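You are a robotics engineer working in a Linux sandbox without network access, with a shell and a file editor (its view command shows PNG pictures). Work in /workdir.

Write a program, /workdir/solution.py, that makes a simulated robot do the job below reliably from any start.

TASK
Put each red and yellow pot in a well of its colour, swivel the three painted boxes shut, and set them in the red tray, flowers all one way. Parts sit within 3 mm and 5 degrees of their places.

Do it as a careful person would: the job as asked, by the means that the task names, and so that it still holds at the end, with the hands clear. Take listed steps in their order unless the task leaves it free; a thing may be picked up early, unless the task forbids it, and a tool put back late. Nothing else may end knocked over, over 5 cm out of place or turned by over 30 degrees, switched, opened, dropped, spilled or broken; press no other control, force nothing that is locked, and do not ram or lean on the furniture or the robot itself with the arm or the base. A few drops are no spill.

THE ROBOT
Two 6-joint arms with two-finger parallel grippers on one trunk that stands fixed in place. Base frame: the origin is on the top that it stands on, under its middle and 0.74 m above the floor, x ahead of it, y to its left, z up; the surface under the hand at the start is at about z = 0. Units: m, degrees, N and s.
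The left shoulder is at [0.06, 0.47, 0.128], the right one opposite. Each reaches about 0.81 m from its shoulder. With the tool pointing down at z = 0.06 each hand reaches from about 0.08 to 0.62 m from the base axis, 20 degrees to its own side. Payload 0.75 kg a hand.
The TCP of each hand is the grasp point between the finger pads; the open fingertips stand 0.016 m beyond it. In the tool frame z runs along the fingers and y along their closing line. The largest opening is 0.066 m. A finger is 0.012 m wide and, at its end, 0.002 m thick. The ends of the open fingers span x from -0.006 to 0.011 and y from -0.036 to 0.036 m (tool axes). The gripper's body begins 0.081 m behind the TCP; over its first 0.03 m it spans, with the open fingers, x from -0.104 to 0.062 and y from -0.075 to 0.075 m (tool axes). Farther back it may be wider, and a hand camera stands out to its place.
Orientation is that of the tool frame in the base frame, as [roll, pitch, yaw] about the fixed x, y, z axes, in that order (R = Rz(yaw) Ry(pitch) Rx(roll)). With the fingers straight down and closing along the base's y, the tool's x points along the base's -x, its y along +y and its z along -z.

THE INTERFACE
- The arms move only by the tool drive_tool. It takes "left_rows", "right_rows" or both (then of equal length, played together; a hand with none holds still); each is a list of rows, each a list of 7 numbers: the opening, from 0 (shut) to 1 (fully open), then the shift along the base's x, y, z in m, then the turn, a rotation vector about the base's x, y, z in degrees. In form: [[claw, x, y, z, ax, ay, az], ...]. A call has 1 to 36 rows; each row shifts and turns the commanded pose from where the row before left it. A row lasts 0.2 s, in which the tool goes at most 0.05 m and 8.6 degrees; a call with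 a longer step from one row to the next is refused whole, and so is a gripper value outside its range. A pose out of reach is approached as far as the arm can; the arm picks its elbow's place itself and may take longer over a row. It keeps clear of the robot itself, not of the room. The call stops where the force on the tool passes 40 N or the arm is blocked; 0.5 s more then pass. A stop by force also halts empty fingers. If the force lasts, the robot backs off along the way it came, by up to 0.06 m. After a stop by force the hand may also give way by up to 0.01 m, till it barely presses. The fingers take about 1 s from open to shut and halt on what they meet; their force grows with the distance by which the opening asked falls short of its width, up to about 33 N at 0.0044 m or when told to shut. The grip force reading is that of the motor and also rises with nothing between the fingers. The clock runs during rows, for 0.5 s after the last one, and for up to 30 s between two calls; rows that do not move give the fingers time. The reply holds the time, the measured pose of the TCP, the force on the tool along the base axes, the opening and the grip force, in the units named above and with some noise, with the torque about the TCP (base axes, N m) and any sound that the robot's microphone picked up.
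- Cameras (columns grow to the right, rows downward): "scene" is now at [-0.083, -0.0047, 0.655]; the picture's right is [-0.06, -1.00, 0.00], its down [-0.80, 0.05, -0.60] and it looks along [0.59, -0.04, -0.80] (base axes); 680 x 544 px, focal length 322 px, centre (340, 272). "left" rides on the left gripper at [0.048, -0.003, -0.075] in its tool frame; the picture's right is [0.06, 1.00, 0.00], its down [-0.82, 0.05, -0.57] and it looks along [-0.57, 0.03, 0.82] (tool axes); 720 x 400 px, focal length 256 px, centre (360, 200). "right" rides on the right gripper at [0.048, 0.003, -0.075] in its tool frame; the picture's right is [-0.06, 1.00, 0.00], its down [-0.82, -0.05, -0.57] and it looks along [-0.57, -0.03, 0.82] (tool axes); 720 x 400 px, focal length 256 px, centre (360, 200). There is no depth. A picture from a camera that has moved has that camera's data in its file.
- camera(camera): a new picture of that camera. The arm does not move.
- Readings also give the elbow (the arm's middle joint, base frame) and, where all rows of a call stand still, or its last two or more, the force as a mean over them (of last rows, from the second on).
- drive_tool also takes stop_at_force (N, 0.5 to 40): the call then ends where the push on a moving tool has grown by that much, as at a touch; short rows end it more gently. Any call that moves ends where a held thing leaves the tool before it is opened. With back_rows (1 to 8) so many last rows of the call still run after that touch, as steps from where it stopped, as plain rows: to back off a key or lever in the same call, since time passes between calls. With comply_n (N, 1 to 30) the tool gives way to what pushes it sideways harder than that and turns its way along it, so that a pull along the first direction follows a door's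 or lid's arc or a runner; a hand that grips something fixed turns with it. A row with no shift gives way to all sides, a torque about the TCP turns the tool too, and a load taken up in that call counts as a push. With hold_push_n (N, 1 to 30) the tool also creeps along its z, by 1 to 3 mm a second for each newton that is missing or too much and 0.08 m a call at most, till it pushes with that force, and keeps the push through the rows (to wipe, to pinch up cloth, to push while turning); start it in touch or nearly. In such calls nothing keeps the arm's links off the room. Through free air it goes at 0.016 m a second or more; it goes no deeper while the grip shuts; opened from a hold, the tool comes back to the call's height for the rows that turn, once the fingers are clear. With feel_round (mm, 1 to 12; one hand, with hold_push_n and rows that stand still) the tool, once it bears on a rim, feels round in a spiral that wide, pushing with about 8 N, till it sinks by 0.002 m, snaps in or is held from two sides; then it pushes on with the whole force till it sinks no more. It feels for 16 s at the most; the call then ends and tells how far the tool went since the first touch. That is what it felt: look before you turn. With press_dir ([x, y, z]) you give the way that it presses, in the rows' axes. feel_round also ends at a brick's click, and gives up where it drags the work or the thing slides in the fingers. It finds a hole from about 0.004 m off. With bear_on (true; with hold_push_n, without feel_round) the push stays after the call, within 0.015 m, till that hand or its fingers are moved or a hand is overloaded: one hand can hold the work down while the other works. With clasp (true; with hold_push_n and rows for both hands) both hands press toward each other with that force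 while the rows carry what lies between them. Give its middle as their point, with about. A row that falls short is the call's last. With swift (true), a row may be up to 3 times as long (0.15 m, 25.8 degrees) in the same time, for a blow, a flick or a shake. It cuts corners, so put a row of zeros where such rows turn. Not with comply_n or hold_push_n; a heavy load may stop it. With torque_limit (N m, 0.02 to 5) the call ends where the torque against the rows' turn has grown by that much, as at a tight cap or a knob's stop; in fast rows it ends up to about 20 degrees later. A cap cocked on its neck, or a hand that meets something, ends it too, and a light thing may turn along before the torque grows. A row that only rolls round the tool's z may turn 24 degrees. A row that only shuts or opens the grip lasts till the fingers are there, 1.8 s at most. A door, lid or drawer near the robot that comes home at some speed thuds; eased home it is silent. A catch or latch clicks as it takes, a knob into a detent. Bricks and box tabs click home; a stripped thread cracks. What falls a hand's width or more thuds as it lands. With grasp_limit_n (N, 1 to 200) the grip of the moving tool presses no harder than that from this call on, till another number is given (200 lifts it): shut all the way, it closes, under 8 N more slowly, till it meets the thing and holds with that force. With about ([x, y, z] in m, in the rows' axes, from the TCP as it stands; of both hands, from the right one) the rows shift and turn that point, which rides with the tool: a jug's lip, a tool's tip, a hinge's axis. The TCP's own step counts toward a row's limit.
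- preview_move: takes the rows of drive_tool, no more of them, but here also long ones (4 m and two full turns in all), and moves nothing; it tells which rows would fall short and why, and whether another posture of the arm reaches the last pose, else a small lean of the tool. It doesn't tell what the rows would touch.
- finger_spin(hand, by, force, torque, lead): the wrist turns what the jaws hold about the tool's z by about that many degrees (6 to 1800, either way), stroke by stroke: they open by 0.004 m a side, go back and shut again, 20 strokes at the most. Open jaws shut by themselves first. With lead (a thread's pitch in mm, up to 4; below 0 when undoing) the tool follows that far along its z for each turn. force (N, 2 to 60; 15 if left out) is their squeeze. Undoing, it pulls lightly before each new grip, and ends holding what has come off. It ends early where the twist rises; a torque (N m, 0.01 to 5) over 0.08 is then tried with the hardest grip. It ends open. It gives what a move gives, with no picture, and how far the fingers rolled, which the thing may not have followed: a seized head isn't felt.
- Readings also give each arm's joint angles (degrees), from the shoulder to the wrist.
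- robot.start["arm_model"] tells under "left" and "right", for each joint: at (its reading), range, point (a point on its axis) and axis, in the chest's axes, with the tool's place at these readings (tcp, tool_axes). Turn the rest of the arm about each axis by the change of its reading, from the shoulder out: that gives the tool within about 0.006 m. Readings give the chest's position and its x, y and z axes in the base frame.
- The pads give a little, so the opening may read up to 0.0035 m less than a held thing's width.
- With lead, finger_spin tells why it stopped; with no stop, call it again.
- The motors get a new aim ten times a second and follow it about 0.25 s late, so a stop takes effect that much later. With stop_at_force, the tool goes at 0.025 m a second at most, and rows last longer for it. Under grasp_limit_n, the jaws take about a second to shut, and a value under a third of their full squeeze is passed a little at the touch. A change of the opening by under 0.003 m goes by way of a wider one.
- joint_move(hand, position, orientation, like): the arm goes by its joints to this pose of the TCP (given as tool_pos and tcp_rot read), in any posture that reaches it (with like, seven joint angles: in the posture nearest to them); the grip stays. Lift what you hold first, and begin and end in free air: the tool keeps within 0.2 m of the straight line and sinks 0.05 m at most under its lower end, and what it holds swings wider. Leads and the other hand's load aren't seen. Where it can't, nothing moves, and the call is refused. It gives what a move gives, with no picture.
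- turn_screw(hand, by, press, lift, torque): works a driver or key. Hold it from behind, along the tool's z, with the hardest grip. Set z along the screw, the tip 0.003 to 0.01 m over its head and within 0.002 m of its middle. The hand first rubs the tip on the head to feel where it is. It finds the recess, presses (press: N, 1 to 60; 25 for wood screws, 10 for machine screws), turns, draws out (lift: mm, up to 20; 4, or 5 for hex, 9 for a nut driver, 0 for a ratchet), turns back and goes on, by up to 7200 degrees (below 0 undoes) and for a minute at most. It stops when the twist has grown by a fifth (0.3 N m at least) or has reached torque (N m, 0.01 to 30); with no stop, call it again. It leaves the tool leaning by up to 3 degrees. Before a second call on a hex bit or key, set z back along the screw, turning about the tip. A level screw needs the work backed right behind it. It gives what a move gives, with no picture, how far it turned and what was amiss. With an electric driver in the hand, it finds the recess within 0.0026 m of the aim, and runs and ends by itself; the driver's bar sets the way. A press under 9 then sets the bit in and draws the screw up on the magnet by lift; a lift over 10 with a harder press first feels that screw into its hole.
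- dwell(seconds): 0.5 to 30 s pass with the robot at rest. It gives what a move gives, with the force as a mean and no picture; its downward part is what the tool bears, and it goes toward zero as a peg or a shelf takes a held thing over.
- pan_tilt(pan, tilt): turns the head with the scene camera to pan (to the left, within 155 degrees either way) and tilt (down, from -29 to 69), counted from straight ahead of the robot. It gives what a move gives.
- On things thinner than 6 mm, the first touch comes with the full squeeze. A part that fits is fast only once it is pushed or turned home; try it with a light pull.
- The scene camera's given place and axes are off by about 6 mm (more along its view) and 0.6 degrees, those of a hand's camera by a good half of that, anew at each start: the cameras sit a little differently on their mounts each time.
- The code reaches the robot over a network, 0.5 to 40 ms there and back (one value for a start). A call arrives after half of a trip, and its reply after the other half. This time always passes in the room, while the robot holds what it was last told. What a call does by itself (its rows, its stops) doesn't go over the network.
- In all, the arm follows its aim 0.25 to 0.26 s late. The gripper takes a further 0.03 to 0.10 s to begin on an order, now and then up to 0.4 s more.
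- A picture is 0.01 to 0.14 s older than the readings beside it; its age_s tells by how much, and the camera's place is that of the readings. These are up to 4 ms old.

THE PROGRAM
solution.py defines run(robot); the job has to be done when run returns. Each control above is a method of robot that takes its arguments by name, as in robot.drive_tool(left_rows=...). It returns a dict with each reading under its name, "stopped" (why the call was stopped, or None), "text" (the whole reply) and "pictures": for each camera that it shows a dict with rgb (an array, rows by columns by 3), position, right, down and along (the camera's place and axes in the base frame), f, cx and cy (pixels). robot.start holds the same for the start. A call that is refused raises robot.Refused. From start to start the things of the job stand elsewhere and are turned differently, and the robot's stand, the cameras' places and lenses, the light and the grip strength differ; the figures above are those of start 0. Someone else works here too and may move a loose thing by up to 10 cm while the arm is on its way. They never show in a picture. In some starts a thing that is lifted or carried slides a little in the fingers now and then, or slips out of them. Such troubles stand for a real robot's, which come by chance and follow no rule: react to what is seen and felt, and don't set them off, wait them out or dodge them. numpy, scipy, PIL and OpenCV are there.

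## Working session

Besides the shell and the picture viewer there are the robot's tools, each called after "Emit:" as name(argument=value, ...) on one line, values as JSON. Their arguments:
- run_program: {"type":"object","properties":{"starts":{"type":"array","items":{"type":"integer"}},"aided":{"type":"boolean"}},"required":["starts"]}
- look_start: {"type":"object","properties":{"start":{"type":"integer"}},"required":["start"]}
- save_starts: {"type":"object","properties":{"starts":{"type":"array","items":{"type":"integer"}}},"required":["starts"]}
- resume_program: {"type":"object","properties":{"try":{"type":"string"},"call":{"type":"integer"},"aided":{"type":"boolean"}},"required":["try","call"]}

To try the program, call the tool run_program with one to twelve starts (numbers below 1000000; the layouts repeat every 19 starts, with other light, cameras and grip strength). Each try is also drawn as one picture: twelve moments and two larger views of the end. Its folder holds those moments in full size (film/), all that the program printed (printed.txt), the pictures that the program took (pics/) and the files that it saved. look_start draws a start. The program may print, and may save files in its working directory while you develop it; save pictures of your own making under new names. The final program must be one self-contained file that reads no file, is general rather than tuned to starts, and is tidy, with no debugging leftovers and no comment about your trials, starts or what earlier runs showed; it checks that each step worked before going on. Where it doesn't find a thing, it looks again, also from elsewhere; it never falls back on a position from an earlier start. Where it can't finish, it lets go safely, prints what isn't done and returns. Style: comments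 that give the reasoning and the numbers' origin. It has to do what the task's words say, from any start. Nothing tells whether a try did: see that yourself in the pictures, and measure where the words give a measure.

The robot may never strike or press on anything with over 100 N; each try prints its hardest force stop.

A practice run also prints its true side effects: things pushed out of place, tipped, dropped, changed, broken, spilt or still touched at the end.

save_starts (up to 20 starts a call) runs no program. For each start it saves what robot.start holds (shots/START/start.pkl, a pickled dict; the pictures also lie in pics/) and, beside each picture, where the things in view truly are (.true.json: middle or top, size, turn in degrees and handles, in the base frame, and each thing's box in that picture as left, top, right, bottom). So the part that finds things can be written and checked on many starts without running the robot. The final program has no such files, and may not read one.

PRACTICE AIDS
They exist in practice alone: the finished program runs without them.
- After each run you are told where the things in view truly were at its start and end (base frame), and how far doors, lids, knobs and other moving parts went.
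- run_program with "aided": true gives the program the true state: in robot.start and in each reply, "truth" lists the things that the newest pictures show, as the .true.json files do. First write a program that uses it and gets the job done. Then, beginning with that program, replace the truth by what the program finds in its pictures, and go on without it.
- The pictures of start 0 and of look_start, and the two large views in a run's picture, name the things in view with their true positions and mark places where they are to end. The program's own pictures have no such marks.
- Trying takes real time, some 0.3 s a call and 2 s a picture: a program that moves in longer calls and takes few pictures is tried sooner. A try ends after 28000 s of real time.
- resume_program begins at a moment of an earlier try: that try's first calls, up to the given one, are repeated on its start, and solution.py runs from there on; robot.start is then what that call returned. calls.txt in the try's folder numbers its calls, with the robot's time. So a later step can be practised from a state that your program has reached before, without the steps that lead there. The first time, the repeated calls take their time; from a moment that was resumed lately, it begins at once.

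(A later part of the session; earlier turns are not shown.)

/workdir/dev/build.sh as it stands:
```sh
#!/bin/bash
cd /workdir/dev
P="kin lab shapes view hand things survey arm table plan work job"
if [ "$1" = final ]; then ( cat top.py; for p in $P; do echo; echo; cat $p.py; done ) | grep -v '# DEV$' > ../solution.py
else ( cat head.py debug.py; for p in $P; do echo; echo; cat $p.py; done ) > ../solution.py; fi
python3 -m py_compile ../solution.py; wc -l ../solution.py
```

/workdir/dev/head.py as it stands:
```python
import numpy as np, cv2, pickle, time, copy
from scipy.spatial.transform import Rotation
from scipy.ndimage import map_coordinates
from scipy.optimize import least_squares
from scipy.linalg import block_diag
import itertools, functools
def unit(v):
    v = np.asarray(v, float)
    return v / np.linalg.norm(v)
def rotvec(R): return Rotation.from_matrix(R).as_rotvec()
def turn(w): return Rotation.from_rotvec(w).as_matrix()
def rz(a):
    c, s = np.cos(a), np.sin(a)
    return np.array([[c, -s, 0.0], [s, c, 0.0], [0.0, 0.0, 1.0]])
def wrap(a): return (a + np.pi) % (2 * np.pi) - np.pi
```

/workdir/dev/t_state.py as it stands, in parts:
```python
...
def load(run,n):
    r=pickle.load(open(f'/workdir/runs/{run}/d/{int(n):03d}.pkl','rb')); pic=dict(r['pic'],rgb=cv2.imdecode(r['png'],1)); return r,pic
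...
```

```bash
cd /workdir/dev; cat work.py job.py
```

```text
CARRY = POCKET_FLOOR + LID_TOP + 0.011      # a load travels just high enough to clear any part of the job


class Hands:
    """The single steps, each guided and checked by the hand's camera."""

    def __init__(self, robot):
        self.robot, self.table = robot, Table()
        self.arms = [Arm(robot, "left"), Arm(robot, "right")]
        self.planner = Planner(self.table, self.arms)
        self.origin = None      # where the thing in hand was taken from

    def travel(self, arm, goal):
        """Up, round and down to a pose, with 16 mm of room beside the hand and 10 mm below it.
        A load goes no higher than it must, so that it cannot fall far."""
        start, points, blocks = arm.pose(), arm.points(), self.table.blocks()
        levels, best = np.arange(0.0, 0.26, 0.007), None
        # If the straight way is barred, the hand draws in toward its shoulder, or stands plumb on the way.
        plumb = [(tip, attitude(heading(R))) for tip, R in (start, goal)]
        for stops, bow in itertools.product(([start, goal], [start, *plumb, goal]), (0.0, 0.06, 0.12)):
            way = [start]
            for a, b in zip(stops, stops[1:]):
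                way += arm.line(a, b, 0.025 if arm.load else 0.045, bow * (a[0] is not b[0]))
            tips, turns = np.array([p for p, _ in way]), np.array([R for _, R in way])
            outside = points @ turns.transpose(0, 2, 1)
            floor = (0.012 if arm.load else CARRY) - outside[..., 2].min(1)
            if not arm.load:
                floor = np.maximum(floor, tips[:, 2])
            tries = tips[:, None] * [1, 1, 0] + (floor[:, None] + levels)[..., None] * UP
            room = np.minimum(self.table.room(tries[:, :, None] + outside[:, None] + 0.006 * UP, blocks).min(2), 0.016)
            room[arm.stretch(tries, turns[:, None]) > STRETCH - 0.003] = -1.0
            need = floor + levels[(room - 0.02 * levels).argmax(1)]
            need[[0, -1]] = np.maximum(need[[0, -1]], tips[[0, -1], 2])
            # Each height is reached a row early and kept a row longer, by steps of 20 mm at most.
            apart = np.abs(np.arange(len(way))[:, None] - np.arange(len(way)))
            tips[:, 2] = (need - 0.02 * np.maximum(apart - (1 if arm.load else 0), 0)).max(1)
            least = room.max(1).min()
            if arm.angles(zip(tips, turns)) is not None:
                merit = least - 0.03 * tips[:, 2].mean() - 0.02 * bow
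                if best is None or merit > best[0]:
                    best = merit, least, list(zip(tips, turns))
                if least >= 0.016 and tips[:, 2].max() < max(start[0][2], goal[0][2]) + 0.08:
                    break
        if best is None or best[1] < 0.0:
            raise Trouble("there is no free way for the %s hand" % arm.side)
        way = best[2]
        log("travel", arm.side, goal[0] * 1000, "yaw %.0f room %.3f" % (np.degrees(heading(goal[1])), best[1]), "z", np.array([p[2] for p, _ in way[::2]]) * 1000)  # DEV
        up = arm.line(start, way[0], 0.015) if way[0][0][2] > start[0][2] + 0.001 else []
        down = arm.line(way[-1], goal, 0.02) if way[-1][0][2] > goal[0][2] + 0.001 else []
        arm.drive(up + way[1:] + down)

    def park(self, arm):
        """Above the arm's own base, where it hides nothing from the scene camera."""
        if not arm.parked:
            arm.claw = FULL_OPENING
            goal = np.r_[arm.chain.shoulder[:2] + [0.2, 0.0], 0.25], attitude(0.0)
            try:
                self.travel(arm, goal)
            except Trouble:
                tip, R = arm.pose()
                arm.drive(arm.line((tip, R), (arm.chain.shoulder * 0.15 + tip * 0.85 + 0.1 * UP, R), 0.015))
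                arm.go(goal, 0.03)
            arm.parked = True

    def choose(self, arm, view, known, guesses):
        """The thing as the hand's camera shows it, near one of the guesses. known is the table's record of it,
        by which the boxes round it are blanked out."""
        labels, first = view.label.copy(), guesses[0]
        for box in self.table.boxes:
            if box is not known:
                in_tray = box.pocket is not None and known is self.table.tray
                (box.following(known, first) if in_tray else box).hide_in(view, 5)
        seen = arm.measure(view, guesses, level=not first.on_tray)
        view.label = labels
        if seen is None:
            raise Trouble("the %s is not where it was" % known.name)
        return seen

    def sight(self, arm, thing, known, view=None):
        """Another look at a thing that this hand has just seen."""
        view = view or arm.see()
        return self.choose(arm, view, known, [thing] + [guess for _, guess in likely(view, thing, 0.008, 0.06, 1)])

    def first_sight(self, arm, known, view=None):
        """Searches 28 mm round, which covers the errors of both cameras. The plan's room holds only if the thing
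        still stands about where the survey put it."""
        view = view or arm.see()
        guesses = [guess.facing(view) for _, guess in likely(view, known, 0.028, 0.2, 4)] + [known]
        seen = self.choose(arm, view, known, guesses + guesses[0].guises())
        log("offset", (seen.at - known.at) * 1000, np.round(np.degrees(wrap(seen.yaw - known.yaw))))  # DEV
        if not known.round and abs(np.sin(seen.yaw - known.yaw)) > 0.2:
            raise Trouble("the %s has been turned" % known.name)
        return arm.register(view, seen, known)

    def take(self, move):
        arm, known, grip = move.arm, move.thing, move.grip
        arm.claw = grip.opening
        # Which way a lying pot's mouth points shows only to a camera that looks along the table.
        self.travel(arm, raised(grip.pose(known, 0.3 if known.round and known.quarters == 1 else None), HOVER))
        if known.round:
            self.table.spotted = [pot for pot in self.table.spotted if pot.apart(known) > 0.025]
        seen = self.first_sight(arm, known)
        if not known.round:
            self.note_lid(known, seen)
        elif seen.quarters != known.quarters or (seen.quarters == 1 and np.cos(seen.yaw - known.yaw) < 0.8):
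            self.table.note(known, seen)
            raise Trouble("the %s does not stand as expected" % known.name)
        elif seen.quarters != 1:
            seen.yaw, seen.turn = known.yaw, seen.turn @ rz(known.yaw - seen.yaw)
        top = max(block[4] for block in seen.blocks()) - seen.at[2]
        for rise in (top + 0.0125 - grip.point[2], 0.0):        # first with the fingertips 9 mm above it
            arm.go(raised(grip.pose(seen), rise), 0.015)
            seen = self.sight(arm, seen, known)
            arm.trim(raised(grip.pose(seen), rise), 0.0015 if rise else 0.002)
        tip, R = arm.pose()
        miss = R.T @ (grip.pose(seen)[0] - tip)
        if np.abs(miss).max() > 0.0045:
            raise Trouble("the %s hand did not get round the %s" % (arm.side, known.name))
        arm.jaws(0.0)
        # The jaws centre the thing, and square a box to themselves.
        turned, at = R.T @ seen.turn, R.T @ (seen.at - tip)
        if not known.round:
            square = np.cross(turned[:, 1] * np.sign(turned[1, 1]), [0.0, 1.0, 0.0])
            turned = turn(square) @ turned
            at = R.T @ (seen.at + seen.turn @ grip.point - tip) - turned @ grip.point
        at[1] = -(turned @ grip.point)[1]
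        arm.load, arm.hold = known.moved(seen.at, seen.yaw, seen.lid), (turned, at)
        arm.load.pocket, arm.load.on_tray, self.origin = None, False, seen
        log("gripped", known.name, arm.opening, miss * 1000, at * 1000)  # DEV
        if not arm.holding():
            arm.load = None
            raise Trouble("the %s hand has no proper hold of the %s" % (arm.side, known.name))
        (self.table.pots if known.round else self.table.boxes).remove(known)
        if known.round:
            self.table.note(known, None)
        else:
            self.table.unseen.append(known)
            known.seated = False

    def note_lid(self, known, seen):
        """A plan made for a shut box is void if the close look shows its lid ajar or its flower at the other end."""
        if known.shut and seen.lid > 1.5 * SHUT:
            known.shut = False
            raise Trouble("a lid has come ajar")
        if np.cos(seen.yaw - known.yaw) < 0:
            raise Trouble("a box stands the other way round")

    @staticmethod
    def pose_for(arm, target):
        """The hand's pose that brings its load to stand like the target. A pot needs only to be about upright."""
        R = rz(target.yaw) @ arm.hold[0].T
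        if target.round:
            lean = np.arctan2(R[:2, 2] @ rz(heading(R))[:2, 0], -R[2, 2])
            R = attitude(heading(R), lean)
            return target.at + target.middle - R @ (arm.hold[1] + arm.hold[0] @ arm.load.middle), R
        return target.at - R @ arm.hold[1], R

    def let_go(self, arm):
        """Open just wide enough, and rise clear of the thing."""
        load, arm.load = arm.load, None
        arm.jaws(load.width + 0.007)
        arm.go(raised(arm.pose(), 0.03), 0.01, free=False)

    def lower(self, arm, target, press=0.001):
        """Straight down with the wrist as it is; returns how far above the target the load has stopped."""
        tip = self.pose_for(arm, target)[0]
        arm.go((tip - press * UP, arm.pose()[1]), 0.006, free=False)
        log("lowered", (arm.pose()[0] - tip) * 1000)  # DEV
        return arm.pose()[0][2] - tip[2]

    def set_down(self, arm, target):
        self.travel(arm, raised(self.pose_for(arm, target), 0.025))
        view = arm.see()
        middle = target.skin().mean(0)
        around = view.labels(view.project(target.world((middle + 1.15 * (target.skin() - middle)) * [1, 1, 0])))
        if among(around, (WOOD, WHITE, RED, YELLOW)).mean() > 0.3:
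            raise Trouble("the place for the %s is no longer free" % target.name)
        arm.go(raised(self.pose_for(arm, target), 0.008), 0.015)
        if self.lower(arm, target) > 0.006:
            raise Trouble("the %s came down on something" % target.name)
        self.record(arm, target)
        self.let_go(arm)

    def record(self, arm, place):
        """Enter the load in the table where it is about to be left, so that the hand keeps clear of it."""
        left = arm.load.moved(place.at, place.yaw)
        left.confirmed = False
        if left.round:
            self.table.pots.append(left)
        else:
            self.table.unseen = [box for box in self.table.unseen if box.filled is not left.filled]
            self.table.boxes.append(left)
        return left

    def approach(self, move, rises, tolerance):
        """Bring the load over its place in the anchor, looking at each height; returns both as last seen."""
        arm, known = move.arm, move.anchor
        self.travel(arm, raised(self.pose_for(arm, move.target), rises[0]))
        anchor = self.first_sight(arm, known)
        for rise in rises[1:]:
            arm.go(raised(self.pose_for(arm, move.target.following(known, anchor)), rise), 0.012)
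            anchor = self.sight(arm, anchor, known)
        target = move.target.following(known, anchor)
        arm.trim(raised(self.pose_for(arm, target), rises[-1]), tolerance)
        return anchor, target

    def carry_aside(self, move):
        self.take(move)
        self.set_down(move.arm, move.target)

    def turn_up(self, move):
        """Give a pot a quarter turn toward upright: take it with the hand leaning one way, set it down leaning the other."""
        arm, target = move.arm, move.target
        self.take(move)
        R = attitude(target.yaw + move.grip.yaw, move.grip.release)
        tip = target.at + target.middle - R @ (arm.hold[1] + arm.hold[0] @ arm.load.middle)
        self.travel(arm, (tip + 0.015 * UP, R))
        arm.go((tip + 0.001 * UP, R), 0.006, free=False)
        arm.see()  # DEV
        self.table.pots.append(target)
        self.let_go(arm)
        arm.see()  # DEV

    def fill(self, move):
        """Put a pot in its well, which leaves it 2.3 mm all round but has no room for the fingers to open:
        they stop 2 mm above the box, and the pot slides down the rest."""
        arm, known = move.arm, move.anchor
        self.take(move)
        known.checked = False
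        box, target = self.approach(move, (0.035, 0.011), 0.001)
        if self.lower(arm, target, 0.0) > 0.006:
            raise Trouble("the %s did not enter its well" % target.name)
        if arm.pose()[0][2] < box.at[2] + BOX_TOP + 0.0005:
            arm.go(raised(arm.pose(), 0.003))
        arm.load = None
        arm.jaws(target.width + 0.006)
        if arm.opening < target.width + 0.004:      # the tips brace in the well and would lift the box
            arm.jaws(target.width - 0.008)
        arm.go(raised(arm.pose(), 0.02), 0.01)
        arm.claw = FULL_OPENING
        arm.go(raised(arm.pose(), 0.02))
        view = arm.see()
        box = self.sight(arm, box, known, view)
        known.filled[target.colour] = known.checked = self.holds_pot(arm, view, box, target.colour)
        if not known.checked:
            raise Trouble("the %s is not seen to stand in its well" % target.name)

    @staticmethod
    def holds_pot(arm, view, box, colour):
        """Whether a pot's mouth shows in the well, level and at the height of a pot on the well's floor."""
        place = box.well(colour, WELL_FLOOR)
        pot = arm.measure(view, [Pot(place, colour, in_well=True)], level=False)
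        if pot: log("in well", (pot.at + pot.turn[:, 2] * POT_H - place - POT_H * UP) * 1000, np.degrees(np.arccos(pot.turn[2, 2])))  # DEV
        return pot is not None and pot.turn[2, 2] > 0.97 and np.abs(pot.at + (pot.turn[:, 2] - UP) * POT_H - place).max() < 0.006

    def look_into(self, known, arm, pose):
        """Find out what the wells hold."""
        arm.claw = FULL_OPENING
        self.travel(arm, pose)
        view = arm.see()
        seen = self.first_sight(arm, known, view)
        for colour in WELL_X:
            known.filled[colour] = self.holds_pot(arm, view, seen, colour)
        known.checked = True

    def hunt(self, spot, arm, pose):
        """Look for missing pots round a spot. The nearest box, if it shows, sets the picture right."""
        table = self.table
        arm.claw = FULL_OPENING
        self.travel(arm, pose)
        view = arm.see()
        nearest = min(table.boxes, key=lambda box: gap_to(box.blocks(), spot))
        try:
            seen = self.first_sight(arm, nearest, view)
        except Trouble:
            seen = nearest
        for thing in table.things():
            (seen if thing is nearest else thing).hide_in(view, 3 if thing is nearest else 8)
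        near = table.allowed & (np.linalg.norm(CELLS - spot, axis=2) < 0.12)
        table.searched |= near & swept(view)
        for colour in (colour for colour in WELL_X if table.missing(colour) > 0):
            for blob in find_pots(view, near, colour)[:2]:
                pot = arm.measure(view, blob.guises(), level=True)
                log("  blob", blob.at * 1000, "%.2f %.2f" % (blob.rating, blob.share), pot)  # DEV
                if pot:
                    table.spotted.append(Pot(pot.at * [1, 1, 0] + nearest.at - seen.at, colour))
                    break

    def shut(self, known, arm, yaw, lean):
        """Push the lid round with the closed fingers, look, and push again until it is shut."""
        def look_from_above():
            arm.claw = FULL_OPENING
            self.travel(arm, (known.at + 0.085 * UP - 0.008 * rz(yaw)[:, 0], attitude(yaw, lean)))
            return arm.see()

        view = look_from_above()
        seen = self.first_sight(arm, known, view)
        for colour in WELL_X if known.lid > 1.9 else (): log("  wells", self.holds_pot(arm, view, seen, colour))  # DEV
        for _ in range(5):
            known.at[:2], known.yaw, known.lid = seen.at[:2], seen.yaw, seen.lid
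            if seen.lid < SHUT:
                known.shut = True
                return
            choice = self.planner.push(arm, known)
            if choice is None:
                raise Trouble("the lid has no room to turn")
            yaw, lean = choice[2:]
            self.travel(arm, raised(push_path(seen, yaw, lean)[0], 0.04))
            seen = self.sight(arm, seen, known)
            path = push_path(seen, yaw, lean)
            arm.jaws(0.0)
            arm.go(path[0], 0.012)
            if np.linalg.norm(arm.pose()[0] - path[0][0]) > 0.007:
                raise Trouble("the fingers did not get down beside the lid")
            back = path[-1][0] + 0.008 * rz(seen.yaw)[:, 1], path[-1][1]
            arm.drive(path[1:] + [path[-1]] * 2 + arm.line(path[-1], back, 0.008) + arm.line(back, raised(back, 0.03), 0.015), free=False)
            known.lid = 0.0
            view = look_from_above()
            # Box and lid have both turned by unknown amounts; an open lid is credited with its larger area.
            rated = [(rating + 0.1 * min(lid, 1.2), guess) for lid in np.radians([0, 8, 18, 35, 55, 80, 105, 130])
                     for rating, guess in likely(view, seen.moved(seen.at, seen.yaw - 0.2, lid), 0.032, 0.36, 3)]
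            guesses = [guess.facing(view) for _, guess in sorted(rated, key=lambda pair: -pair[0])[:8]]
            seen = self.choose(arm, view, known, guesses)
        raise Trouble("the lid does not stay shut")

    def seat(self, move):
        """Set a box in its pocket, which leaves it 1.2 mm all round."""
        arm, depth = move.arm, TRAY_TOP - POCKET_FLOOR
        self.take(move)
        for box in self.table.boxes:
            box.confirmed = False
        tray, target = self.approach(move, (CARRY, depth + 0.005), 0.0006)
        for attempt in range(5):
            if self.lower(arm, target, -depth + 0.006) < depth - 0.003 and self.lower(arm, target, 0.0015) < 0.003:
                break
            log("ON RIM", attempt)  # DEV
            arm.see()  # DEV
            arm.go(raised(self.pose_for(arm, target), depth + 0.014), 0.008, free=False)
            arm.go(raised(self.pose_for(arm, target), depth + 0.005), 0.006)
            tray = self.sight(arm, tray, move.anchor)
            target = move.target.following(move.anchor, tray)
            arm.trim(raised(self.pose_for(arm, target), depth + 0.005), 0.0006)
        else:
            raise Trouble("the box does not enter its pocket")
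        box = self.record(arm, move.target)
        self.table.relate(box)
        self.let_go(arm)
        arm.claw = FULL_OPENING
        tip, R = arm.pose()
        arm.go((tip + 0.02 * UP + 0.02 * rz(heading(R))[:, 0], R))
        view = arm.see()
        self.check_seat(arm, view, box, self.sight(arm, tray, self.table.tray, view))

    def look_over(self, known, arm, pose):
        arm.claw = FULL_OPENING
        self.travel(arm, pose)
        view = arm.see()
        self.check_seat(arm, view, known, self.first_sight(arm, self.table.tray, view))

    def check_seat(self, arm, view, known, tray):
        """Measure box and tray in one picture: the box's corners must lie on the pocket's floor, its lid be shut."""
        known.confirmed, known.seated = True, False
        box = self.sight(arm, known.following(self.table.tray, tray), known, view)
        corners = (rectangle(BOX_HALF, 0.0) @ box.turn.T + box.at - tray.at) @ tray.turn
        log("seat check", corners[:, 2] * 1000, (corners.mean(0)[:2] - [0, POCKET_Y[known.pocket]]) * 1000, np.degrees([wrap(box.yaw - tray.yaw), box.lid]))  # DEV
        known.shut = box.lid < 1.5 * SHUT
        known.seated = known.shut and corners[:, 2].max() < POCKET_FLOOR + 0.005
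        if not known.seated:
            raise Trouble("a box is not seen to lie shut and flat in its pocket")

    def put_back(self, arm):
        """After trouble: set the load down where it came from, or else on the nearest free place."""
        for attempt in range(4):
            if not arm.load:
                return
            places = [] if self.origin.on_tray else [self.origin.moved(self.origin.at * [1, 1, 0])]
            places += [place for _, place in self.planner.free_places(arm.load, [arm], self.origin.at)]
            places = [place for place in places if arm.solve(raised(self.pose_for(arm, place), CARRY)) is not None]
            try:
                self.set_down(arm, places[min(3 * attempt, len(places) - 1)])
            except (Trouble, IndexError) as trouble:
                print("while setting down:", trouble)
        if arm.load:
            self.lower(arm, arm.load.moved(arm.pose()[0] * [1, 1, 0]))
            self.let_go(arm)
class Job(Hands):
    """Surveys the table, does the next step, and so on: pots first, then the lids, then the tray."""

    def __init__(self, robot):
        super().__init__(robot)
        self.calibrated = set()
        self.dropped = []       # where pots have slipped out of a hand

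    def survey(self):
        for arm in self.arms:
            self.park(arm)
        picture = self.robot.camera(camera="scene")["pictures"]["scene"]
        view = View(picture)
        self.table.survey(view)
        dev_survey(view, self.table, picture)  # DEV

    def calibrate(self, arm):
        """Looks at the nearest box or the tray, with the wrist turned different ways, teach the arm's errors."""
        self.calibrated.add(arm)
        thing = min(self.table.boxes + [self.table.tray], key=lambda thing: abs(arm.polar(thing.at)[1] - 0.35))
        bearing, radius = arm.polar(thing.at)
        tip = thing.at + 0.075 * UP - max(radius - 0.53, 0.0) * rz(bearing)[:, 0]
        arm.claw = FULL_OPENING
        for twist in (-0.8, 0.8):
            pose = tip, attitude(bearing + twist)
            if self.planner.merits(arm, [pose], FULL_OPENING, self.table.blocks())[0] > 0:
                self.travel(arm, pose)
                self.first_sight(arm, thing)
        log("error", np.degrees(arm.error[:6]), arm.error[6:9] * 1000, np.degrees(arm.error[9:]))  # DEV

    def hunt_step(self):
        table = self.table
        while any(table.missing(colour) > 0 for colour in WELL_X):
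            spot = table.hiding_place(self.dropped)
            if spot is None:
                return None
            table.searched |= np.linalg.norm(CELLS - spot, axis=2) < 0.02
            look = self.planner.look_at(spot)
            if look:
                return self.hunt, spot, *look
        return None

    def pot_step(self):
        table, planner = self.table, self.planner
        pots = [pot for pot in table.pots if table.wanted(pot.colour)]
        for pot in (pot for pot in pots if pot.quarters):
            move = best_of(planner.turn_up(arm, pot) for arm in self.arms)
            if move:
                return self.turn_up, move
            move = planner.aside(pot)
            if move:
                return self.carry_aside, move
        pots = [pot for pot in pots if not pot.quarters]
        grips = {(arm, pot): planner.grips(arm, pot) for arm in self.arms for pot in pots}
        empty = {colour: [box for box in table.boxes if not box.filled[colour]] for colour in WELL_X}

        def fills(arm, pot, grips):
            return best_of(planner.into_well(arm, pot, grips, box) for box in empty[pot.colour])

        # A box that leaves the fingers no room beside a pot is moved first, while it is still empty.
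        for pot in pots:
            if max((merit for arm in self.arms for merit, _ in grips[arm, pot]), default=-1) < 0.1:
                box = min(table.boxes, key=lambda box: gap_to(box.blocks(), pot.at))
                move = gap_to(box.blocks(), pot.at) < 0.045 and planner.aside(box)
                if move:
                    return self.carry_aside, move
        moves = []
        for (arm, pot), options in grips.items():
            move = fills(arm, pot, options)
            if move:
                # A pot that only this arm reaches goes first; that spares handing it over later.
                move.merit += 0.5 * (not all(grips[other, pot] for other in self.arms))
                moves.append(move)
        if moves:
            return self.fill, best_of(moves)
        for pot in sorted(pots, key=lambda pot: abs(pot.at[1])):
            move = planner.aside(pot, lambda arm, place: fills(arm, pot, [(1.0, POT_GRIPS[0])] if place is None else planner.grips(arm, place)))
            if move:
                return self.carry_aside, move
        for box in (box for boxes in empty.values() for box in boxes):
            move = pots and planner.aside(box)
            if move and move.target.apart(box) > 0.02:
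                return self.carry_aside, move
        return None

    def lid_step(self):
        boxes = [box for box in self.table.boxes if not box.shut]
        pushes = [(push, box) for box in boxes for push in (self.planner.push(arm, box) for arm in self.arms) if push]
        if pushes:
            push, box = max(pushes, key=lambda pair: pair[0][0])
            return self.shut, box, *push[1:]
        for box in boxes:
            move = self.planner.aside(box, lambda arm, place: place is None or self.planner.push(arm, place))
            if move:
                return self.carry_aside, move
        return None

    def tray_step(self):
        planner = self.planner
        # A box that came into a pocket unchecked is looked at first; the others once more at the very end.
        for box in self.table.boxes:
            due = not box.seated or all(other.seated for other in self.table.boxes)
            look = box.pocket is not None and not box.confirmed and due and planner.look_down(box)
            if look:
                return self.look_over, box, *look
        boxes = [box for box in self.table.boxes if not box.seated]
        boxes = [box for box in boxes if box.on_tray] or boxes          # one that lies on the tray is in the others' way
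        move = best_of(planner.into_pocket(arm, box, planner.grips(arm, box)) for box in boxes for arm in self.arms)
        if move:
            return self.seat, move
        for box in boxes:
            move = planner.aside(box, lambda arm, place: place is None or planner.into_pocket(arm, place, planner.grips(arm, place)))
            if move:
                return self.carry_aside, move
        return None

    def undone(self):
        table = self.table
        boxes = table.boxes + table.unseen
        counts = [(table.wanted(colour), COLOUR_NAME[colour] + " pot(s) not in a well") for colour in WELL_X]
        counts += [(3 - sum(box.shut for box in boxes), "lid(s) not shut"), (3 - sum(box.seated for box in table.boxes), "box(es) not in the tray")]
        return ["%d %s" % count for count in counts if count[0]]

    def next_step(self):
        table = self.table
        if len(table.boxes) < 3 or table.tray is None:
            return None
        for arm in self.arms:
            if arm not in self.calibrated:
                return self.calibrate, arm
        for box in table.boxes:
            look = not box.checked and self.planner.look_down(box)
            if look:
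                return self.look_into, box, *look
        if any(table.wanted(colour) for colour in WELL_X):
            return self.hunt_step() or self.pot_step()
        if not all(box.shut for box in table.boxes):
            return self.lid_step()
        return self.tray_step()

    def work(self):
        self.robot.pan_tilt(pan=0, tilt=55)
        setbacks = 0
        for _ in range(60):
            self.survey()
            step = self.next_step()
            if step is None or setbacks > 5:
                return
            dev_step(step)  # DEV
            try:
                step[0](*step[1:])
            except Trouble as trouble:
                print(trouble)
                setbacks += 1
                log("TROUBLE", trouble)  # DEV
                for arm in self.arms:
                    self.put_back(arm)
        self.survey()


def run(robot):
    dev_start(robot)  # DEV
    job = Job(robot)
    job.work()
    print("Not done: " + "; ".join(job.undone()) if job.undone() else "Done.")
```

```bash
cd /workdir; cat dev/exp_flip.py; echo ------; grep -v "  drive" runs/012_start2/log.txt | cut -c1-220 | head -50; echo -----; grep -v "  drive" runs/012_start7/log.txt | cut -c1-220| head -70
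```

```text
def run(robot):
    dev_start(robot)
    job = Job(robot); robot.pan_tilt(pan=0, tilt=55); job.survey()
    arm = job.arms[1]; job.calibrate(arm); near = np.array([0.3, -0.17]); spoil = 2
    for n in range(12):
        job.survey()
        try:
            pot = min(job.table.pots, key=lambda p: np.linalg.norm(p.at[:2] - near)); near = pot.at[:2]
            if pot.quarters == 0 and spoil == 0:
                job.take(job.planner.aside(pot)); job.put_back(arm); print('upright'); return
            if pot.quarters == 0:      # turn an upright pot on its side
                grips = job.planner.grips(arm, pot, INVERTED_GRIPS)
                move = job.planner.move(arm, pot, sorted(grips, key=lambda g: -g[0])[:4], [(c, Pot(p.at, pot.colour, 1, y)) for c, p in job.planner.free_places(pot, [arm], wanted=0.09)[:8] for y in YAWS])
            elif pot.quarters == 1 and spoil:   # the wrong way on purpose
                grips = [Grip((0, 0, POT_R), np.pi, -38, 0.052, 0, 0, 46), Grip((0, 0, POT_R), 0.0, 50, 0.052, 0, 1, -35)]
                move = job.planner.move(arm, pot, job.planner.grips(arm, pot, grips), [(c, Pot(p.at, pot.colour, 2, y)) for c, p in job.planner.free_places(pot, [arm], wanted=0.09)[:8] for y in YAWS])
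            else: move = job.planner.turn_up(arm, pot)
            if not move: print('no move'); return
            dev_step((job.turn_up, move)); job.turn_up(move); near = move.target.at[:2]; spoil = max(spoil - 1, 0)
        except Trouble as t:
            print(t); log('TROUBLE', t); job.put_back(arm)
------
    0 travel left [260.1 470.  250. ] yaw -0 room 0.016 z [192.7 198.4 205.4 214.1 223.8 233.1 241.  247.2]
    6 travel right [ 260.1 -470.   250. ] yaw -0 room 0.016 z [193.1 200.3 209.8 221.5 233.2 242.7 250. ]
    9 SURVEY #1 cpu 2 b(180,208,-93,l130|0.99 0.69) b(158,-275,5,l130|0.97 0.65) b(483,283,-134,l129|0.94 0.57) r(310,-128|1.00 0.92) r(368,-307|1.00 0.99) r(408,-20|1.00 0.89) y(91,-84|1.00 0.93) y(185,-17|1.00 1.00) y(
    9 travel right [ 158.1 -274.6   75. ] yaw 18 room 0.016 z [251.3 219.8 179.8 139.8  99.8]
   13   fit #2 box share 0.97 n 230 [ 161.2 -277.     7.7  129.3    4.1   -0.3    4.5    0.3    0.8    0.1]
   13 offset [-12.9  -2.9   0.7] 1.0
   13 travel right [ 158.1 -274.6   75. ] yaw 109 room 0.016 z [79.8 79.4 78.9 78.2 77.4 76.7 76.  75.5 75. ]
   18   fit #3 box share 0.92 n 259 [ 156.6 -274.     5.1  129.7   -0.2    0.     0.7    0.2    0.2    0.1]
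   18 offset [-2.8  0.1  0.1] -0.0
   18 error [-0.9 -0.3 -0.3  4.5  3.1  0.1] [ 0.  -0.  -1.3] [-0.2 -0.1  0. ]
   18 travel right [ 260.1 -470.   250. ] yaw -0 room 0.016 z [ 76.5  90.  105.5 124.2 145.8 169.1 191.8 212.  229.1 243.4]
   23 SURVEY #4 cpu 4 b(180,207,-92,l129|0.98 0.67) b(157,-274,6,l129|0.97 0.64) b(482,284,-134,l128|0.94 0.61) r(310,-128|1.00 0.92) r(368,-307|1.00 0.97) r(408,-20|1.00 0.91) y(91,-84|1.00 0.93) y(185,-17|1.00 1.00) y(
   23 STEP turn_up right red pot (310,-128)->(308,-192) merit 1.44 grip x0 z8 yaw 315 lean -35 open 48
   23 travel right [ 308.3 -126.6   65.6] yaw -45 room 0.016 z [248.6 230.3 208.  180.2 149.3 119.6  94.5  74.5]
   29   fit #5 red pot share 1.00 n 66 [ 313.3 -121.7   -0.2    0.    -0.6   -0.1    0.1    0.7    0.7    5.6]
   29 offset [3.7 6.3 0.6] -0.0
   31   fit #6 red pot share 1.00 n 66 [ 312.5 -125.7    0.5    0.    -0.8    0.2   -0.1    0.2    0.2    5.6]
   36   fit #7 red pot share 0.95 n 63 [ 312.4 -125.5    0.5    0.     0.2    0.    -0.5    0.1    0.1    5.3]
   37 gripped red pot 0.0317 [1.2 0.4 1.1] [-3.6 -0.1  4.6]
   37 TROUBLE there is no free way for the right hand
   37 travel right [ 312.  -125.2   30.9] yaw -45 room 0.016 z [18.  30.9]
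   41   fit #8 hold red pot share 1.00 n 52 [-0.1 -0.2  0.1  0.5  1.   0.   0. ]
   44 lowered [-1.3  0.2  1.2]
   46 travel right [ 260.1 -470.   250. ] yaw -0 room 0.016 z [ 50.9  58.2  84.3 116.5 152.5 187.2 216.4 239.7]
   51 SURVEY #9 cpu 9 b(180,207,-92,l129|0.98 0.66) b(157,-275,6,l128|0.97 0.65) b(482,283,-134,l128|0.94 0.60) r(309,-128|1.00 0.85) r(368,-307|1.00 0.99) r(408,-20|1.00 0.88) y(91,-84|1.00 0.91) y(185,-17|1.00 1.00) y(
   51 STEP turn_up right red pot (309,-128)->(308,-192) merit 1.44 grip x0 z8 yaw 315 lean -35 open 48
   51 travel right [ 307.4 -126.3   65.6] yaw -45 room 0.016 z [253.  234.2 211.3 183.  151.3 120.9  95.2  74.7]
   57   fit #10 red pot share 1.00 n 66 [ 310.6 -125.2   -0.     0.    -0.5   -0.     0.1    0.7    0.8    5.7]
   57 offset [1.9 2.5 0.5] 0.0
   59   fit #11 red pot share 1.00 n 66 [ 310.4 -126.7   -1.2    0.    -1.     0.1   -0.1    0.2    0.2    5.5]
   61   fit #12 red pot share 0.91 n 60 [ 310.2 -126.6   -1.4    0.     0.1    0.2   -0.4    0.1    0.1    5.6]
   62 gripped red pot 0.0318 [ 1.2  0.4 -0.7] [-3.6 -0.1  2.8]
   62 TROUBLE there is no free way for the right hand
   62 travel right [ 309.1 -125.6   29.3] yaw -46 room 0.016 z [16.5 29.3]
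   66   fit #13 hold red pot share 1.00 n 51 [-0.  -0.2  0.4 -0.2  1.1  0.   0. ]
   68 lowered [-0.6 -1.2  1.2]
   71 travel right [ 260.1 -470.   250. ] yaw -0 room 0.016 z [ 50.6  55.2  81.6 114.4 151.  186.2 215.9 239.5]
   76 SURVEY #14 cpu 15 b(180,207,-92,l129|0.98 0.66) b(157,-274,6,l128|0.97 0.65) b(482,284,-134,l128|0.94 0.60) r(309,-128|1.00 0.88) r(368,-307|1.00 0.99) r(408,-20|1.00 0.91) y(91,-84|1.00 0.91) y(185,-17|1.00 1.00) 
   76 STEP turn_up right red pot (309,-128)->(308,-192) merit 1.44 grip x0 z8 yaw 315 lean -35 open 48
   76 travel right [ 307.4 -126.6   65.6] yaw -45 room 0.016 z [253.  234.2 211.3 182.9 151.3 120.8  95.2  74.7]
   82   fit #15 red pot share 1.00 n 66 [ 309.8 -127.    -0.5    0.    -0.8   -0.     0.1    0.8    0.8    5.6]
   82 offset [1.1 1.  0.8] -0.0
   85   fit #16 red pot share 1.00 n 66 [ 309.8 -127.8   -0.3    0.    -0.8   -0.     0.     0.2    0.2    5.6]
   86   fit #17 red pot share 0.86 n 57 [ 309.7 -127.6   -0.7    0.    -0.     0.2   -0.5    0.1    0.1    5.6]
   87 gripped red pot 0.0316 [ 0.7 -0.7 -1.3] [-4.2 -0.1  2.2]
   87 TROUBLE there is no free way for the right hand
   87 travel right [ 308.2 -126.1   29.2] yaw -45 room 0.016 z [23.4 29.2]
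   91   fit #18 hold red pot share 1.00 n 52 [-0.  -0.2  0.6 -0.2  1.3 -0.   0. ]
   94 lowered [-0.1 -0.7  1.1]
   96 travel right [ 260.1 -470.   250. ] yaw -0 room 0.016 z [ 50.7  56.5  82.8 115.3 151.6 186.6 216.1 239.6]
-----
    0 travel left [259.8 470.  250. ] yaw -0 room 0.016 z [194.5 201.  209.2 219.5 230.3 239.6 246.9]
    5 travel right [ 259.8 -470.   250. ] yaw -0 room 0.016 z [217.3 220.8 225.2 230.7 236.6 242.1 246.5 250. ]
    9 SURVEY #1 cpu 3 b(201,323,-118,l131|0.96 0.75) b(403,-191,-58,l130|0.91 0.68) b(433,309,110,l129|0.89 0.62) r(144,-296|1.00 0.94) r(121,-198|1.00 0.94) r(297,-143|0.97 0.96) y(71,-76|1.00 0.94) y(477,4|0.98 0.86) y
    9 travel right [ 403.4 -190.8   75. ] yaw -7 room 0.016 z [251.7 231.  204.7 172.  137.7 108.   84.9]
   15   fit #2 box share 0.84 n 238 [ 404.9 -189.7  -60.7  130.2    0.2   -3.7   -1.7    0.2    0.1    0.1]
   15 offset [  7.7 -12.2   0.4] -1.0
   15 travel right [ 403.4 -190.8   75. ] yaw 85 room 0.016 z [73.  73.2 73.5 73.8 74.1 74.4 74.7 74.9]
   19   fit #3 box share 0.92 n 264 [ 403.7 -190.7  -58.2  130.2   -0.5   -0.2   -0.4    0.3    0.1    0.1]
   19 offset [1.4 0.1 0.3] 0.0
   19 error [ 1.2  0.   0.  -4.2  0.7  0.1] [ 0.  -0.  -0.1] [0.2 0.1 0. ]
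   19 travel right [ 259.8 -470.   250. ] yaw -0 room 0.016 z [ 73.5  91.2 112.7 139.5 169.3 198.  222.2 241.4]
   23 SURVEY #4 cpu 5 b(201,323,-118,l131|0.95 0.76) b(402,-191,-58,l129|0.93 0.70) b(428,306,113,l127|0.84 0.63) r(144,-296|1.00 0.93) r(121,-198|1.00 0.94) r(297,-143|0.96 0.94) y(71,-76|1.00 0.93) y(477,4|0.98 0.89) y
   23 STEP turn_up right red pot (297,-143)->(292,-256) merit 1.37 grip x0 z8 yaw 165 lean -35 open 48
   23 travel right [ 298.9 -144.    65.6] yaw 165 room 0.016 z [253.6 244.2 234.1 222.8 210.  195.7 180.2 163.8 147.2 131.2 116.2 102.6  90.6  80.   70.3]
   33   fit #5 red pot share 1.00 n 66 [ 297.8 -144.3   -0.1    0.    -1.9    0.4   -0.1    0.5    0.9    5.5]
   33 offset [ 0.8 -1.2  1.9] -0.0
   35   fit #6 red pot share 0.97 n 64 [ 297.  -144.    -0.4    0.    -0.4    0.3   -0.2    0.2    0.2    5.5]
   36   fit #7 red pot share 0.88 n 58 [ 297.2 -144.2   -0.5    0.     0.5   -0.2   -0.1    0.1    0.1    5.2]
   37 gripped red pot 0.0315 [ 0.7 -0.3  0.4] [-4.2 -0.   3.8]
   37 travel right [ 294.8 -255.3   30.1] yaw 15 room 0.016 z [53.7 56.7 59.3 60.  60.  60.  60.  53.  46.  25.  25.  25.  25.  25.  25.  25.  25.6 26.8 27.7 27.8 30.1]
   51   fit #8 hold red pot share 0.60 n 31 [-1.  -0.2  1.9 -0.2  1.7  0.   0. ]
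   54 travel right [ 259.8 -470.   250. ] yaw -0 room 0.016 z [ 58.2  98.2 138.2 178.2 218.2 250. ]
   58 SURVEY #10 cpu 11 b(201,323,-118,l131|0.96 0.78) b(402,-191,-58,l129|0.93 0.72) b(428,306,114,l127|0.83 0.62) r(144,-296|1.00 0.94) r(121,-198|1.00 0.96) r(320,-252|0.99 0.99) y(71,-76|1.00 0.93) y(477,4|0.98 0.86)
   58 STEP turn_up right red pot (320,-252)->(292,-256) merit 1.47 grip x0 z8 yaw 120 lean -35 open 48
   58 travel right [ 321.4 -254.2   65.6] yaw 120 room 0.016 z [249.1 236.8 223.2 207.2 188.6 168.  146.7 126.2 107.6  91.6  77.9  65.6]
   66   fit #11 red pot share 1.00 n 66 [ 320.  -253.4   -0.1    0.    -1.6    0.    -0.1    0.9    0.6    5.6]
   66 offset [-0.5 -1.   1.6] -0.0
   68   fit #12 red pot share 0.97 n 64 [ 319.9 -253.1   -0.4    0.    -0.6   -0.1   -0.1    0.3    0.2    5.4]
   70   fit #13 red pot share 0.94 n 62 [ 319.7 -253.2   -0.5    0.    -0.    -0.2    0.1    0.1    0.1    5.6]
   71 gripped red pot 0.0315 [0.7 0.1 0.5] [-4.1 -0.   3.9]
   71 travel right [ 294.7 -255.3   30.1] yaw 15 room 0.016 z [18.3 19.7 21.2 22.9 24.5 25.9 27.  27.7 28.  35.  48.9 48.8]
   79   fit #14 hold red pot share 0.64 n 32 [ 0.1  0.   0.3 -0.1  3.  -0.   0. ]
   82 travel right [ 259.8 -470.   250. ] yaw -0 room 0.016 z [ 57.8  97.8 137.8 177.8 217.8 250. ]
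   85 SURVEY #16 cpu 15 b(201,323,-118,l131|0.96 0.75) b(402,-190,-58,l128|0.94 0.70) b(428,306,114,l127|0.84 0.62) r(315,-245|1.00 0.93) r(144,-296|1.00 0.94) r(121,-198|1.00 0.96) y(71,-76|1.00 0.93) y(477,4|0.98 0.86)
   85 travel right [ 315.3 -245.    65. ] yaw 45 room 0.016 z [248.4 219.5 181.1 141.1 101.1  65. ]
   91   fit #17 red pot share 1.00 n 70 [ 314.6 -244.7    0.3    0.     0.1    0.1   -0.     0.4    0.4    5.5]
   91 offset [-0.7  0.2 -0.1] 0.0
   93   fit #18 red pot share 0.80 n 56 [ 314.7 -245.2    0.8    0.     0.     0.1    0.1    0.2    0.2    5.4]
   94   fit #19 red pot share 0.75 n 54 [ 314.5 -245.2   -0.2    0.     0.     0.1   -0.2    0.1    0.1    5.4]
   96 gripped red pot 0.032 [-1.5  0.6 -0.2] [-1.5  0.   4.8]
   96 travel right [ 313.4 -246.3   29.7] yaw 46 room 0.016 z [16.8 29.7]
   98   fit #20 hold red pot share 0.64 n 34 [-0.3 -0.3  1.4  0.8 -0.9  0.   0. ]
  100 lowered [-0.5 -0.1 -1. ]
```

```bash
cd /workdir/dev; cat t_plan.py t_state.py t_hand.py m.py c.py lib.py; cat /tmp/p1.py | head -20
```

```text
# plans whole jobs offline on the surveyed start pictures (or the truth), assuming that every step works
import sys,json,os; os.chdir('/tmp'); exec(open('/workdir/solution.py').read())
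class Rb: pass
def truth(s):
    T=json.load(open(f'/workdir/shots/{s}/pics/000_scene.true.json')); return T if isinstance(T,list) else T.get('things',T)
def setup(s):
    rb=Rb(); rb.start=pickle.load(open(f'/workdir/shots/{s}/start.pkl','rb')); job=Job(rb); job.calibrated=set(job.arms); tb=job.table
    v=View(rb.start['pictures']['scene']); v.label[v.label==DARK]=TABLE; tb.survey(v)
    T=truth(s)
    for h in('left','right'):
        X=json.load(open(f'/workdir/shots/{s}/pics/000_{h}.true.json')); X=X if isinstance(X,list) else X.get('things',X)
        T+=[x for x in X if all(x['centre']!=t['centre'] for t in T)]
    tb.boxes=[Box(np.r_[t['centre'][:2],0],np.radians(t['yaw']),LID_OPEN) for t in T if 'pine' in t['name']]
    tb.pots=[Pot(np.r_[t['centre'][:2],0],RED if 'red' in t['name'] else YELLOW) for t in T if t['name'].endswith(' pot')]
    t=[t for t in T if 'tray' in t['name']][0]; tb.tray=Tray(np.r_[t['centre'][:2],0],np.radians(t['yaw']+90))
    return job
def simulate(job,verbose):
    tb=job.table; out=[]; worst=9
    for n in range(40):
        if not job.undone(): break
        step=job.next_step()
        if step is None: out.append('STUCK'); break
        if verbose: print(describe(step))
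        name=step[0].__name__; m=step[1]
        if name=='shut': m.lid=0.; m.shut=True; m.yaw-=0.15; out.append('s'); continue
        worst=min(worst,m.merit)
        L=tb.pots if m.thing.round else tb.boxes; L.remove(m.thing)
        if name=='fill': m.anchor.filled[m.thing.colour]=True; out.append('f'+'!'*int(m.grip.lean!=0))
        else:
            new=m.thing.moved(m.target.at,0. if m.thing.round else m.target.yaw); L.append(new)
            if name=='seat': tb.relate(new); new.seated=True; out.append('T'+'!'*int(m.grip.lean!=0))
            else: out.append(('p' if new.round else 'B')+'!'*int(m.grip.lean!=0))
    return ''.join(out),worst
if __name__=='__main__':
  for s in map(int,sys.argv[1:]):
    job=setup(s); n=len(job.table.pots); t0=time.time(); print(s,n,*simulate(job,len(sys.argv)<3),'%.0fs'%(time.time()-t0),flush=True)
# restores the table from a run's survey picture: t_state.py RUN n
import sys,json,os; os.chdir('/tmp'); exec(open('/workdir/solution.py').read())
class Rb: pass
def load(run,n):
    r=pickle.load(open(f'/workdir/runs/{run}/d/{int(n):03d}.pkl','rb')); pic=dict(r['pic'],rgb=cv2.imdecode(r['png'],1)); return r,pic
def restore(run,n):
    s=int(run.split('start')[1])%19
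    rb=Rb(); rb.start=pickle.load(open(f'/workdir/shots/{s}/start.pkl','rb')); job=Job(rb); job.calibrated=set(job.arms); tb=job.table
    r,pic=load(run,n)
    for at,yaw,lid,filled,shut,seated in r['boxes']:
        b=Box(at,yaw,lid); b.filled,b.shut,b.seated=filled,shut,seated; tb.boxes.append(b)
    v=View(pic); tb.allowed=distance_to(find_backdrop(v))>0.012; tb.tray=find_tray(v,tb.allowed)
    for b in tb.boxes: tb.relate(b)
    tb.survey(v); os.makedirs('d',exist_ok=True); DEV['n']=0; dev_survey(v,tb,pic)
    return job
if __name__=='__main__':
    job=restore(*sys.argv[1:3]); t0=time.time(); step=job.next_step(); print(open('log.txt').read(), step and describe(step), time.time()-t0)
import sys,json,os,re,glob; os.chdir('/tmp'); exec(open('/workdir/solution.py').read())
class Rb: pass
_A={}
def hand(run,n):
    """arm and view as they were at picture n"""
    r=pickle.load(open(f'/workdir/runs/{run}/d/{int(n):03d}.pkl','rb')); pic=dict(r['pic'],rgb=cv2.imdecode(r['png'],1))
    if r['side'] not in _A:
        rb=Rb(); rb.start=pickle.load(open('/workdir/shots/0/start.pkl','rb')); _A[r['side']]=Arm(rb,r['side'])
    a=copy.copy(_A[r['side']]); a.q,a.error,a.doubt,a.opening,a.mount,a.optics=r['q'],r['error'].copy(),r['doubt'],r['opening'],r['mount'],r['optics']; a.shift=np.zeros(3)
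    tip,R=a.pose(); a.shift=r['place']-(tip+R@(a.mount-TIP))
    v=View(pic,r['place'],r['axes'])
    for side in (-1,1): v.hide(v.pixel((finger_outline(a.opening,side)-a.mount)@a.optics.T),4)
    os.makedirs('d',exist_ok=True); DEV['n']=int(n); DEV['im']=np.ascontiguousarray(pic['rgb'][...,::-1]).copy(); DEV['name']='/tmp/d/%03d'%int(n)
    return a,v,r
def fits(run):
    for l in open(f'/workdir/runs/{run}/log.txt'):
        m=re.match(r'\s*\d+\s+fit #(\d+) (.*) share (\S+) n (\d+) \[(.*)\]',l)
        if m: yield int(m[1]),m[2],float(m[3]),int(m[4]),np.array(m[5].split(),float)
# mosaic of debug pictures: m.py RUNDIR n n n ...
import sys,cv2,numpy as np
d=sys.argv[1]; ims=[]
for n in sys.argv[2:]:
    im=cv2.imread(f'/workdir/runs/{d}/d/{int(n):03d}.jpg')
    if im.shape[0]!=400:
        im=im[130:530]; im=np.hstack([im,np.zeros((400,40,3),np.uint8)])
    ims.append(im)
if len(ims)%2 and len(ims)>1: ims.append(np.zeros_like(ims[0]))
cv2.imwrite('/workdir/v/a.png',ims[0] if len(ims)==1 else np.vstack([np.hstack(ims[i:i+2]) for i in range(0,len(ims),2)]))
# crops of raw pictures: c.py RUN:n:x0:y0:w:h ...   (scaled x2)
import sys,cv2,pickle,numpy as np
ims=[]
for a in sys.argv[1:]:
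    d,n,*b=a.split(':'); x,y,w,h=map(int,b) if b else (240,0,240,240)
    r=pickle.load(open(f'/workdir/runs/{d}/d/{int(n):03d}.pkl','rb')); im=cv2.imdecode(r['png'],1)[...,::-1]
    ims.append(cv2.resize(im[y:y+h,x:x+w],(400,400),interpolation=cv2.INTER_CUBIC))
while len(ims)%3 and len(ims)>3: ims.append(np.zeros_like(ims[0]))
cv2.imwrite('/workdir/v/a.png',np.vstack([np.hstack(ims[i:i+3]) for i in range(0,len(ims),3)]))
import os
for _f in ['head','kin','lab','shapes','view','hand','things','survey']: exec(open(f'/workdir/dev/{_f}.py').read())
np.set_printoptions(precision=2,suppress=True,linewidth=170)
def tool(r,h): return np.array(r[h+'_tool_pos']),Rotation.from_euler('xyz',r[h+'_tcp_rot'],degrees=True).as_matrix()
def mount(r,h):
    v=View(r['pictures'][h]); p,R=tool(r,h); return R.T@(v.place-p), v.axes@R
def mosaic(ims,n,f='/workdir/v/a.png'):
    ims=list(ims)
    while len(ims)%n: ims.append(ims[0]*0)
    cv2.imwrite(f,np.vstack([np.hstack(ims[i:i+n]) for i in range(0,len(ims),n)]))
import re
def sub(f,a,b,n=1):
    s=open(f).read(); assert s.count(a)>=1,(f,a); open(f,'w').write(s.replace(a,b) if n==0 else s.replace(a,b,n))
```

```bash
cd /workdir/dev; python3 m.py 012_start7 8 9 14 15
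```

```text
(no output)
```

View /workdir/v/a.png

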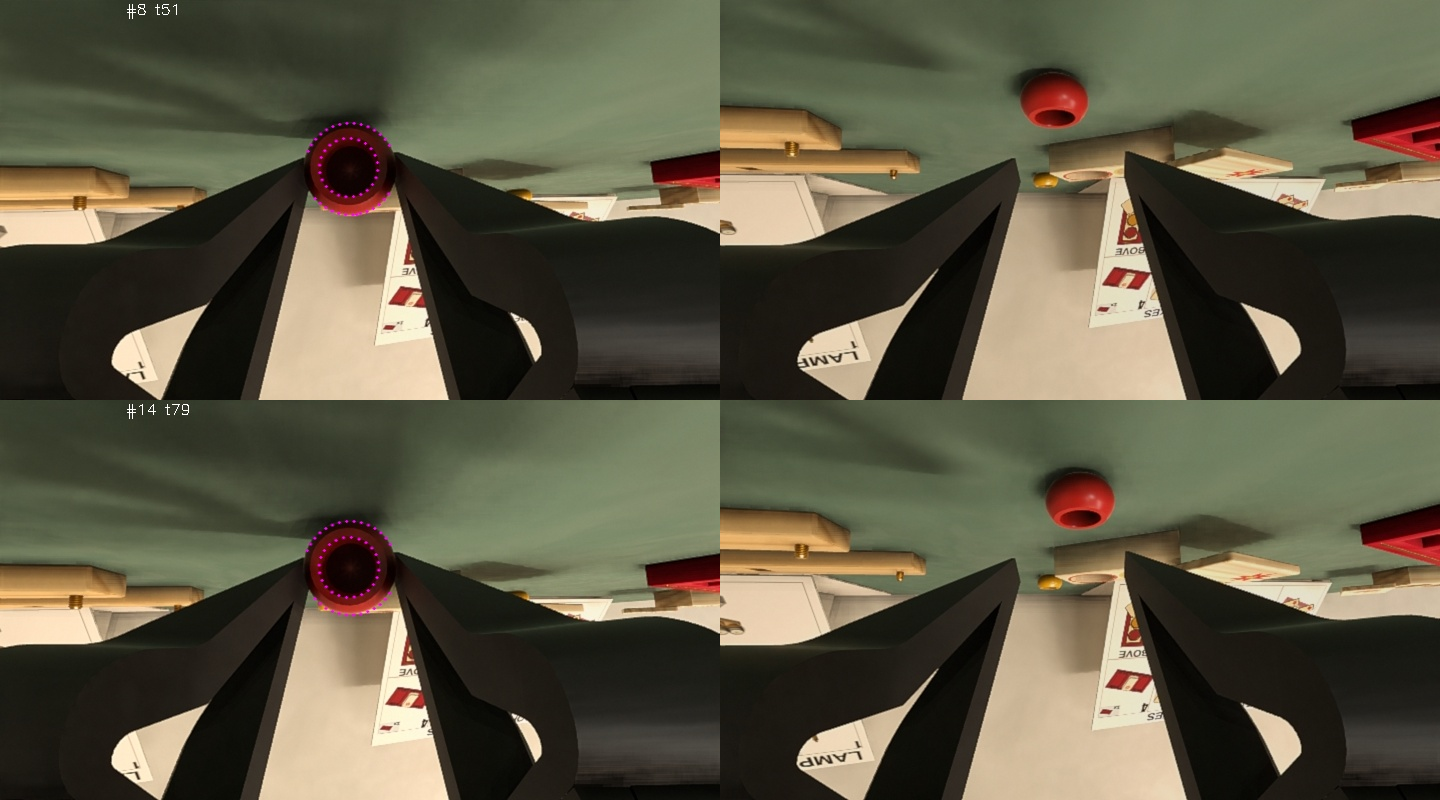

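```bash
cd /workdir/dev; ./build.sh; python3 t_plan.py 3; python3 - <<'E'
import json
T=json.load(open('/workdir/shots/3/pics/000_scene.true.json')); T=T if isinstance(T,list) else T['things']
for t in T: print(t['name'],[round(v,3) for v in t['centre']],t.get('yaw'),t.get('size'))
E
cp /workdir/shots/3/pics/000_scene.png /workdir/v/b.png
```

```text
2036 ../solution.py
fill right red pot (381,-271)->(137,-129) merit 2.48 grip x0 z8 yaw 30 lean 0 open 48
fill right yellow pot (142,50)->(111,-167) merit 1.93 grip x0 z8 yaw 75 lean 0 open 48
fill left yellow pot (469,38)->(338,284) merit 1.64 grip x0 z8 yaw 315 lean 24 open 48
fill left red pot (217,-153)->(338,330) merit 1.49 grip x0 z8 yaw 285 lean 24 open 48
fill left red pot (472,-57)->(164,186) merit 1.42 grip x0 z8 yaw 315 lean 34 open 48
3 6 fff!f!f!STUCK 1.4183848346178558 2s
red gift tray [0.322, 0.072, 0.008] -79.0 [0.216, 0.132, 0.016]
painted pine box [0.142, 0.178, 0.013] 20.0 [0.099, 0.048, 0.026]
yellow pot [0.491, 0.111, 0.009] -1.0 [0.033, 0.033, 0.017]
red pot [0.381, -0.271, 0.009] -11.0 [0.033, 0.033, 0.017]
painted pine box [0.338, 0.307, 0.013] 89.0 [0.099, 0.048, 0.026]
yellow pot [0.469, 0.038, 0.009] -31.0 [0.033, 0.033, 0.017]
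red pot [0.472, -0.057, 0.009] -58.0 [0.033, 0.033, 0.017]
painted pine box [0.124, -0.148, 0.013] 55.0 [0.099, 0.048, 0.026]
yellow pot [0.142, 0.05, 0.009] -96.0 [0.033, 0.033, 0.017]
red pot [0.217, -0.153, 0.009] -128.0 [0.033, 0.033, 0.017]
painted swivel lid [0.334, 0.218, 0.03] None None
painted swivel lid [0.058, 0.15, 0.03] None None
painted swivel lid [0.072, -0.219, 0.03] None None
gift set leaflet [0.634, 0.063, 0.133] -91.0 [0.42, 0.193, 0.265]
brass top nut [0.298, -0.38, 0.023] -90.0 [0.027, 0.027, 0.046]
```

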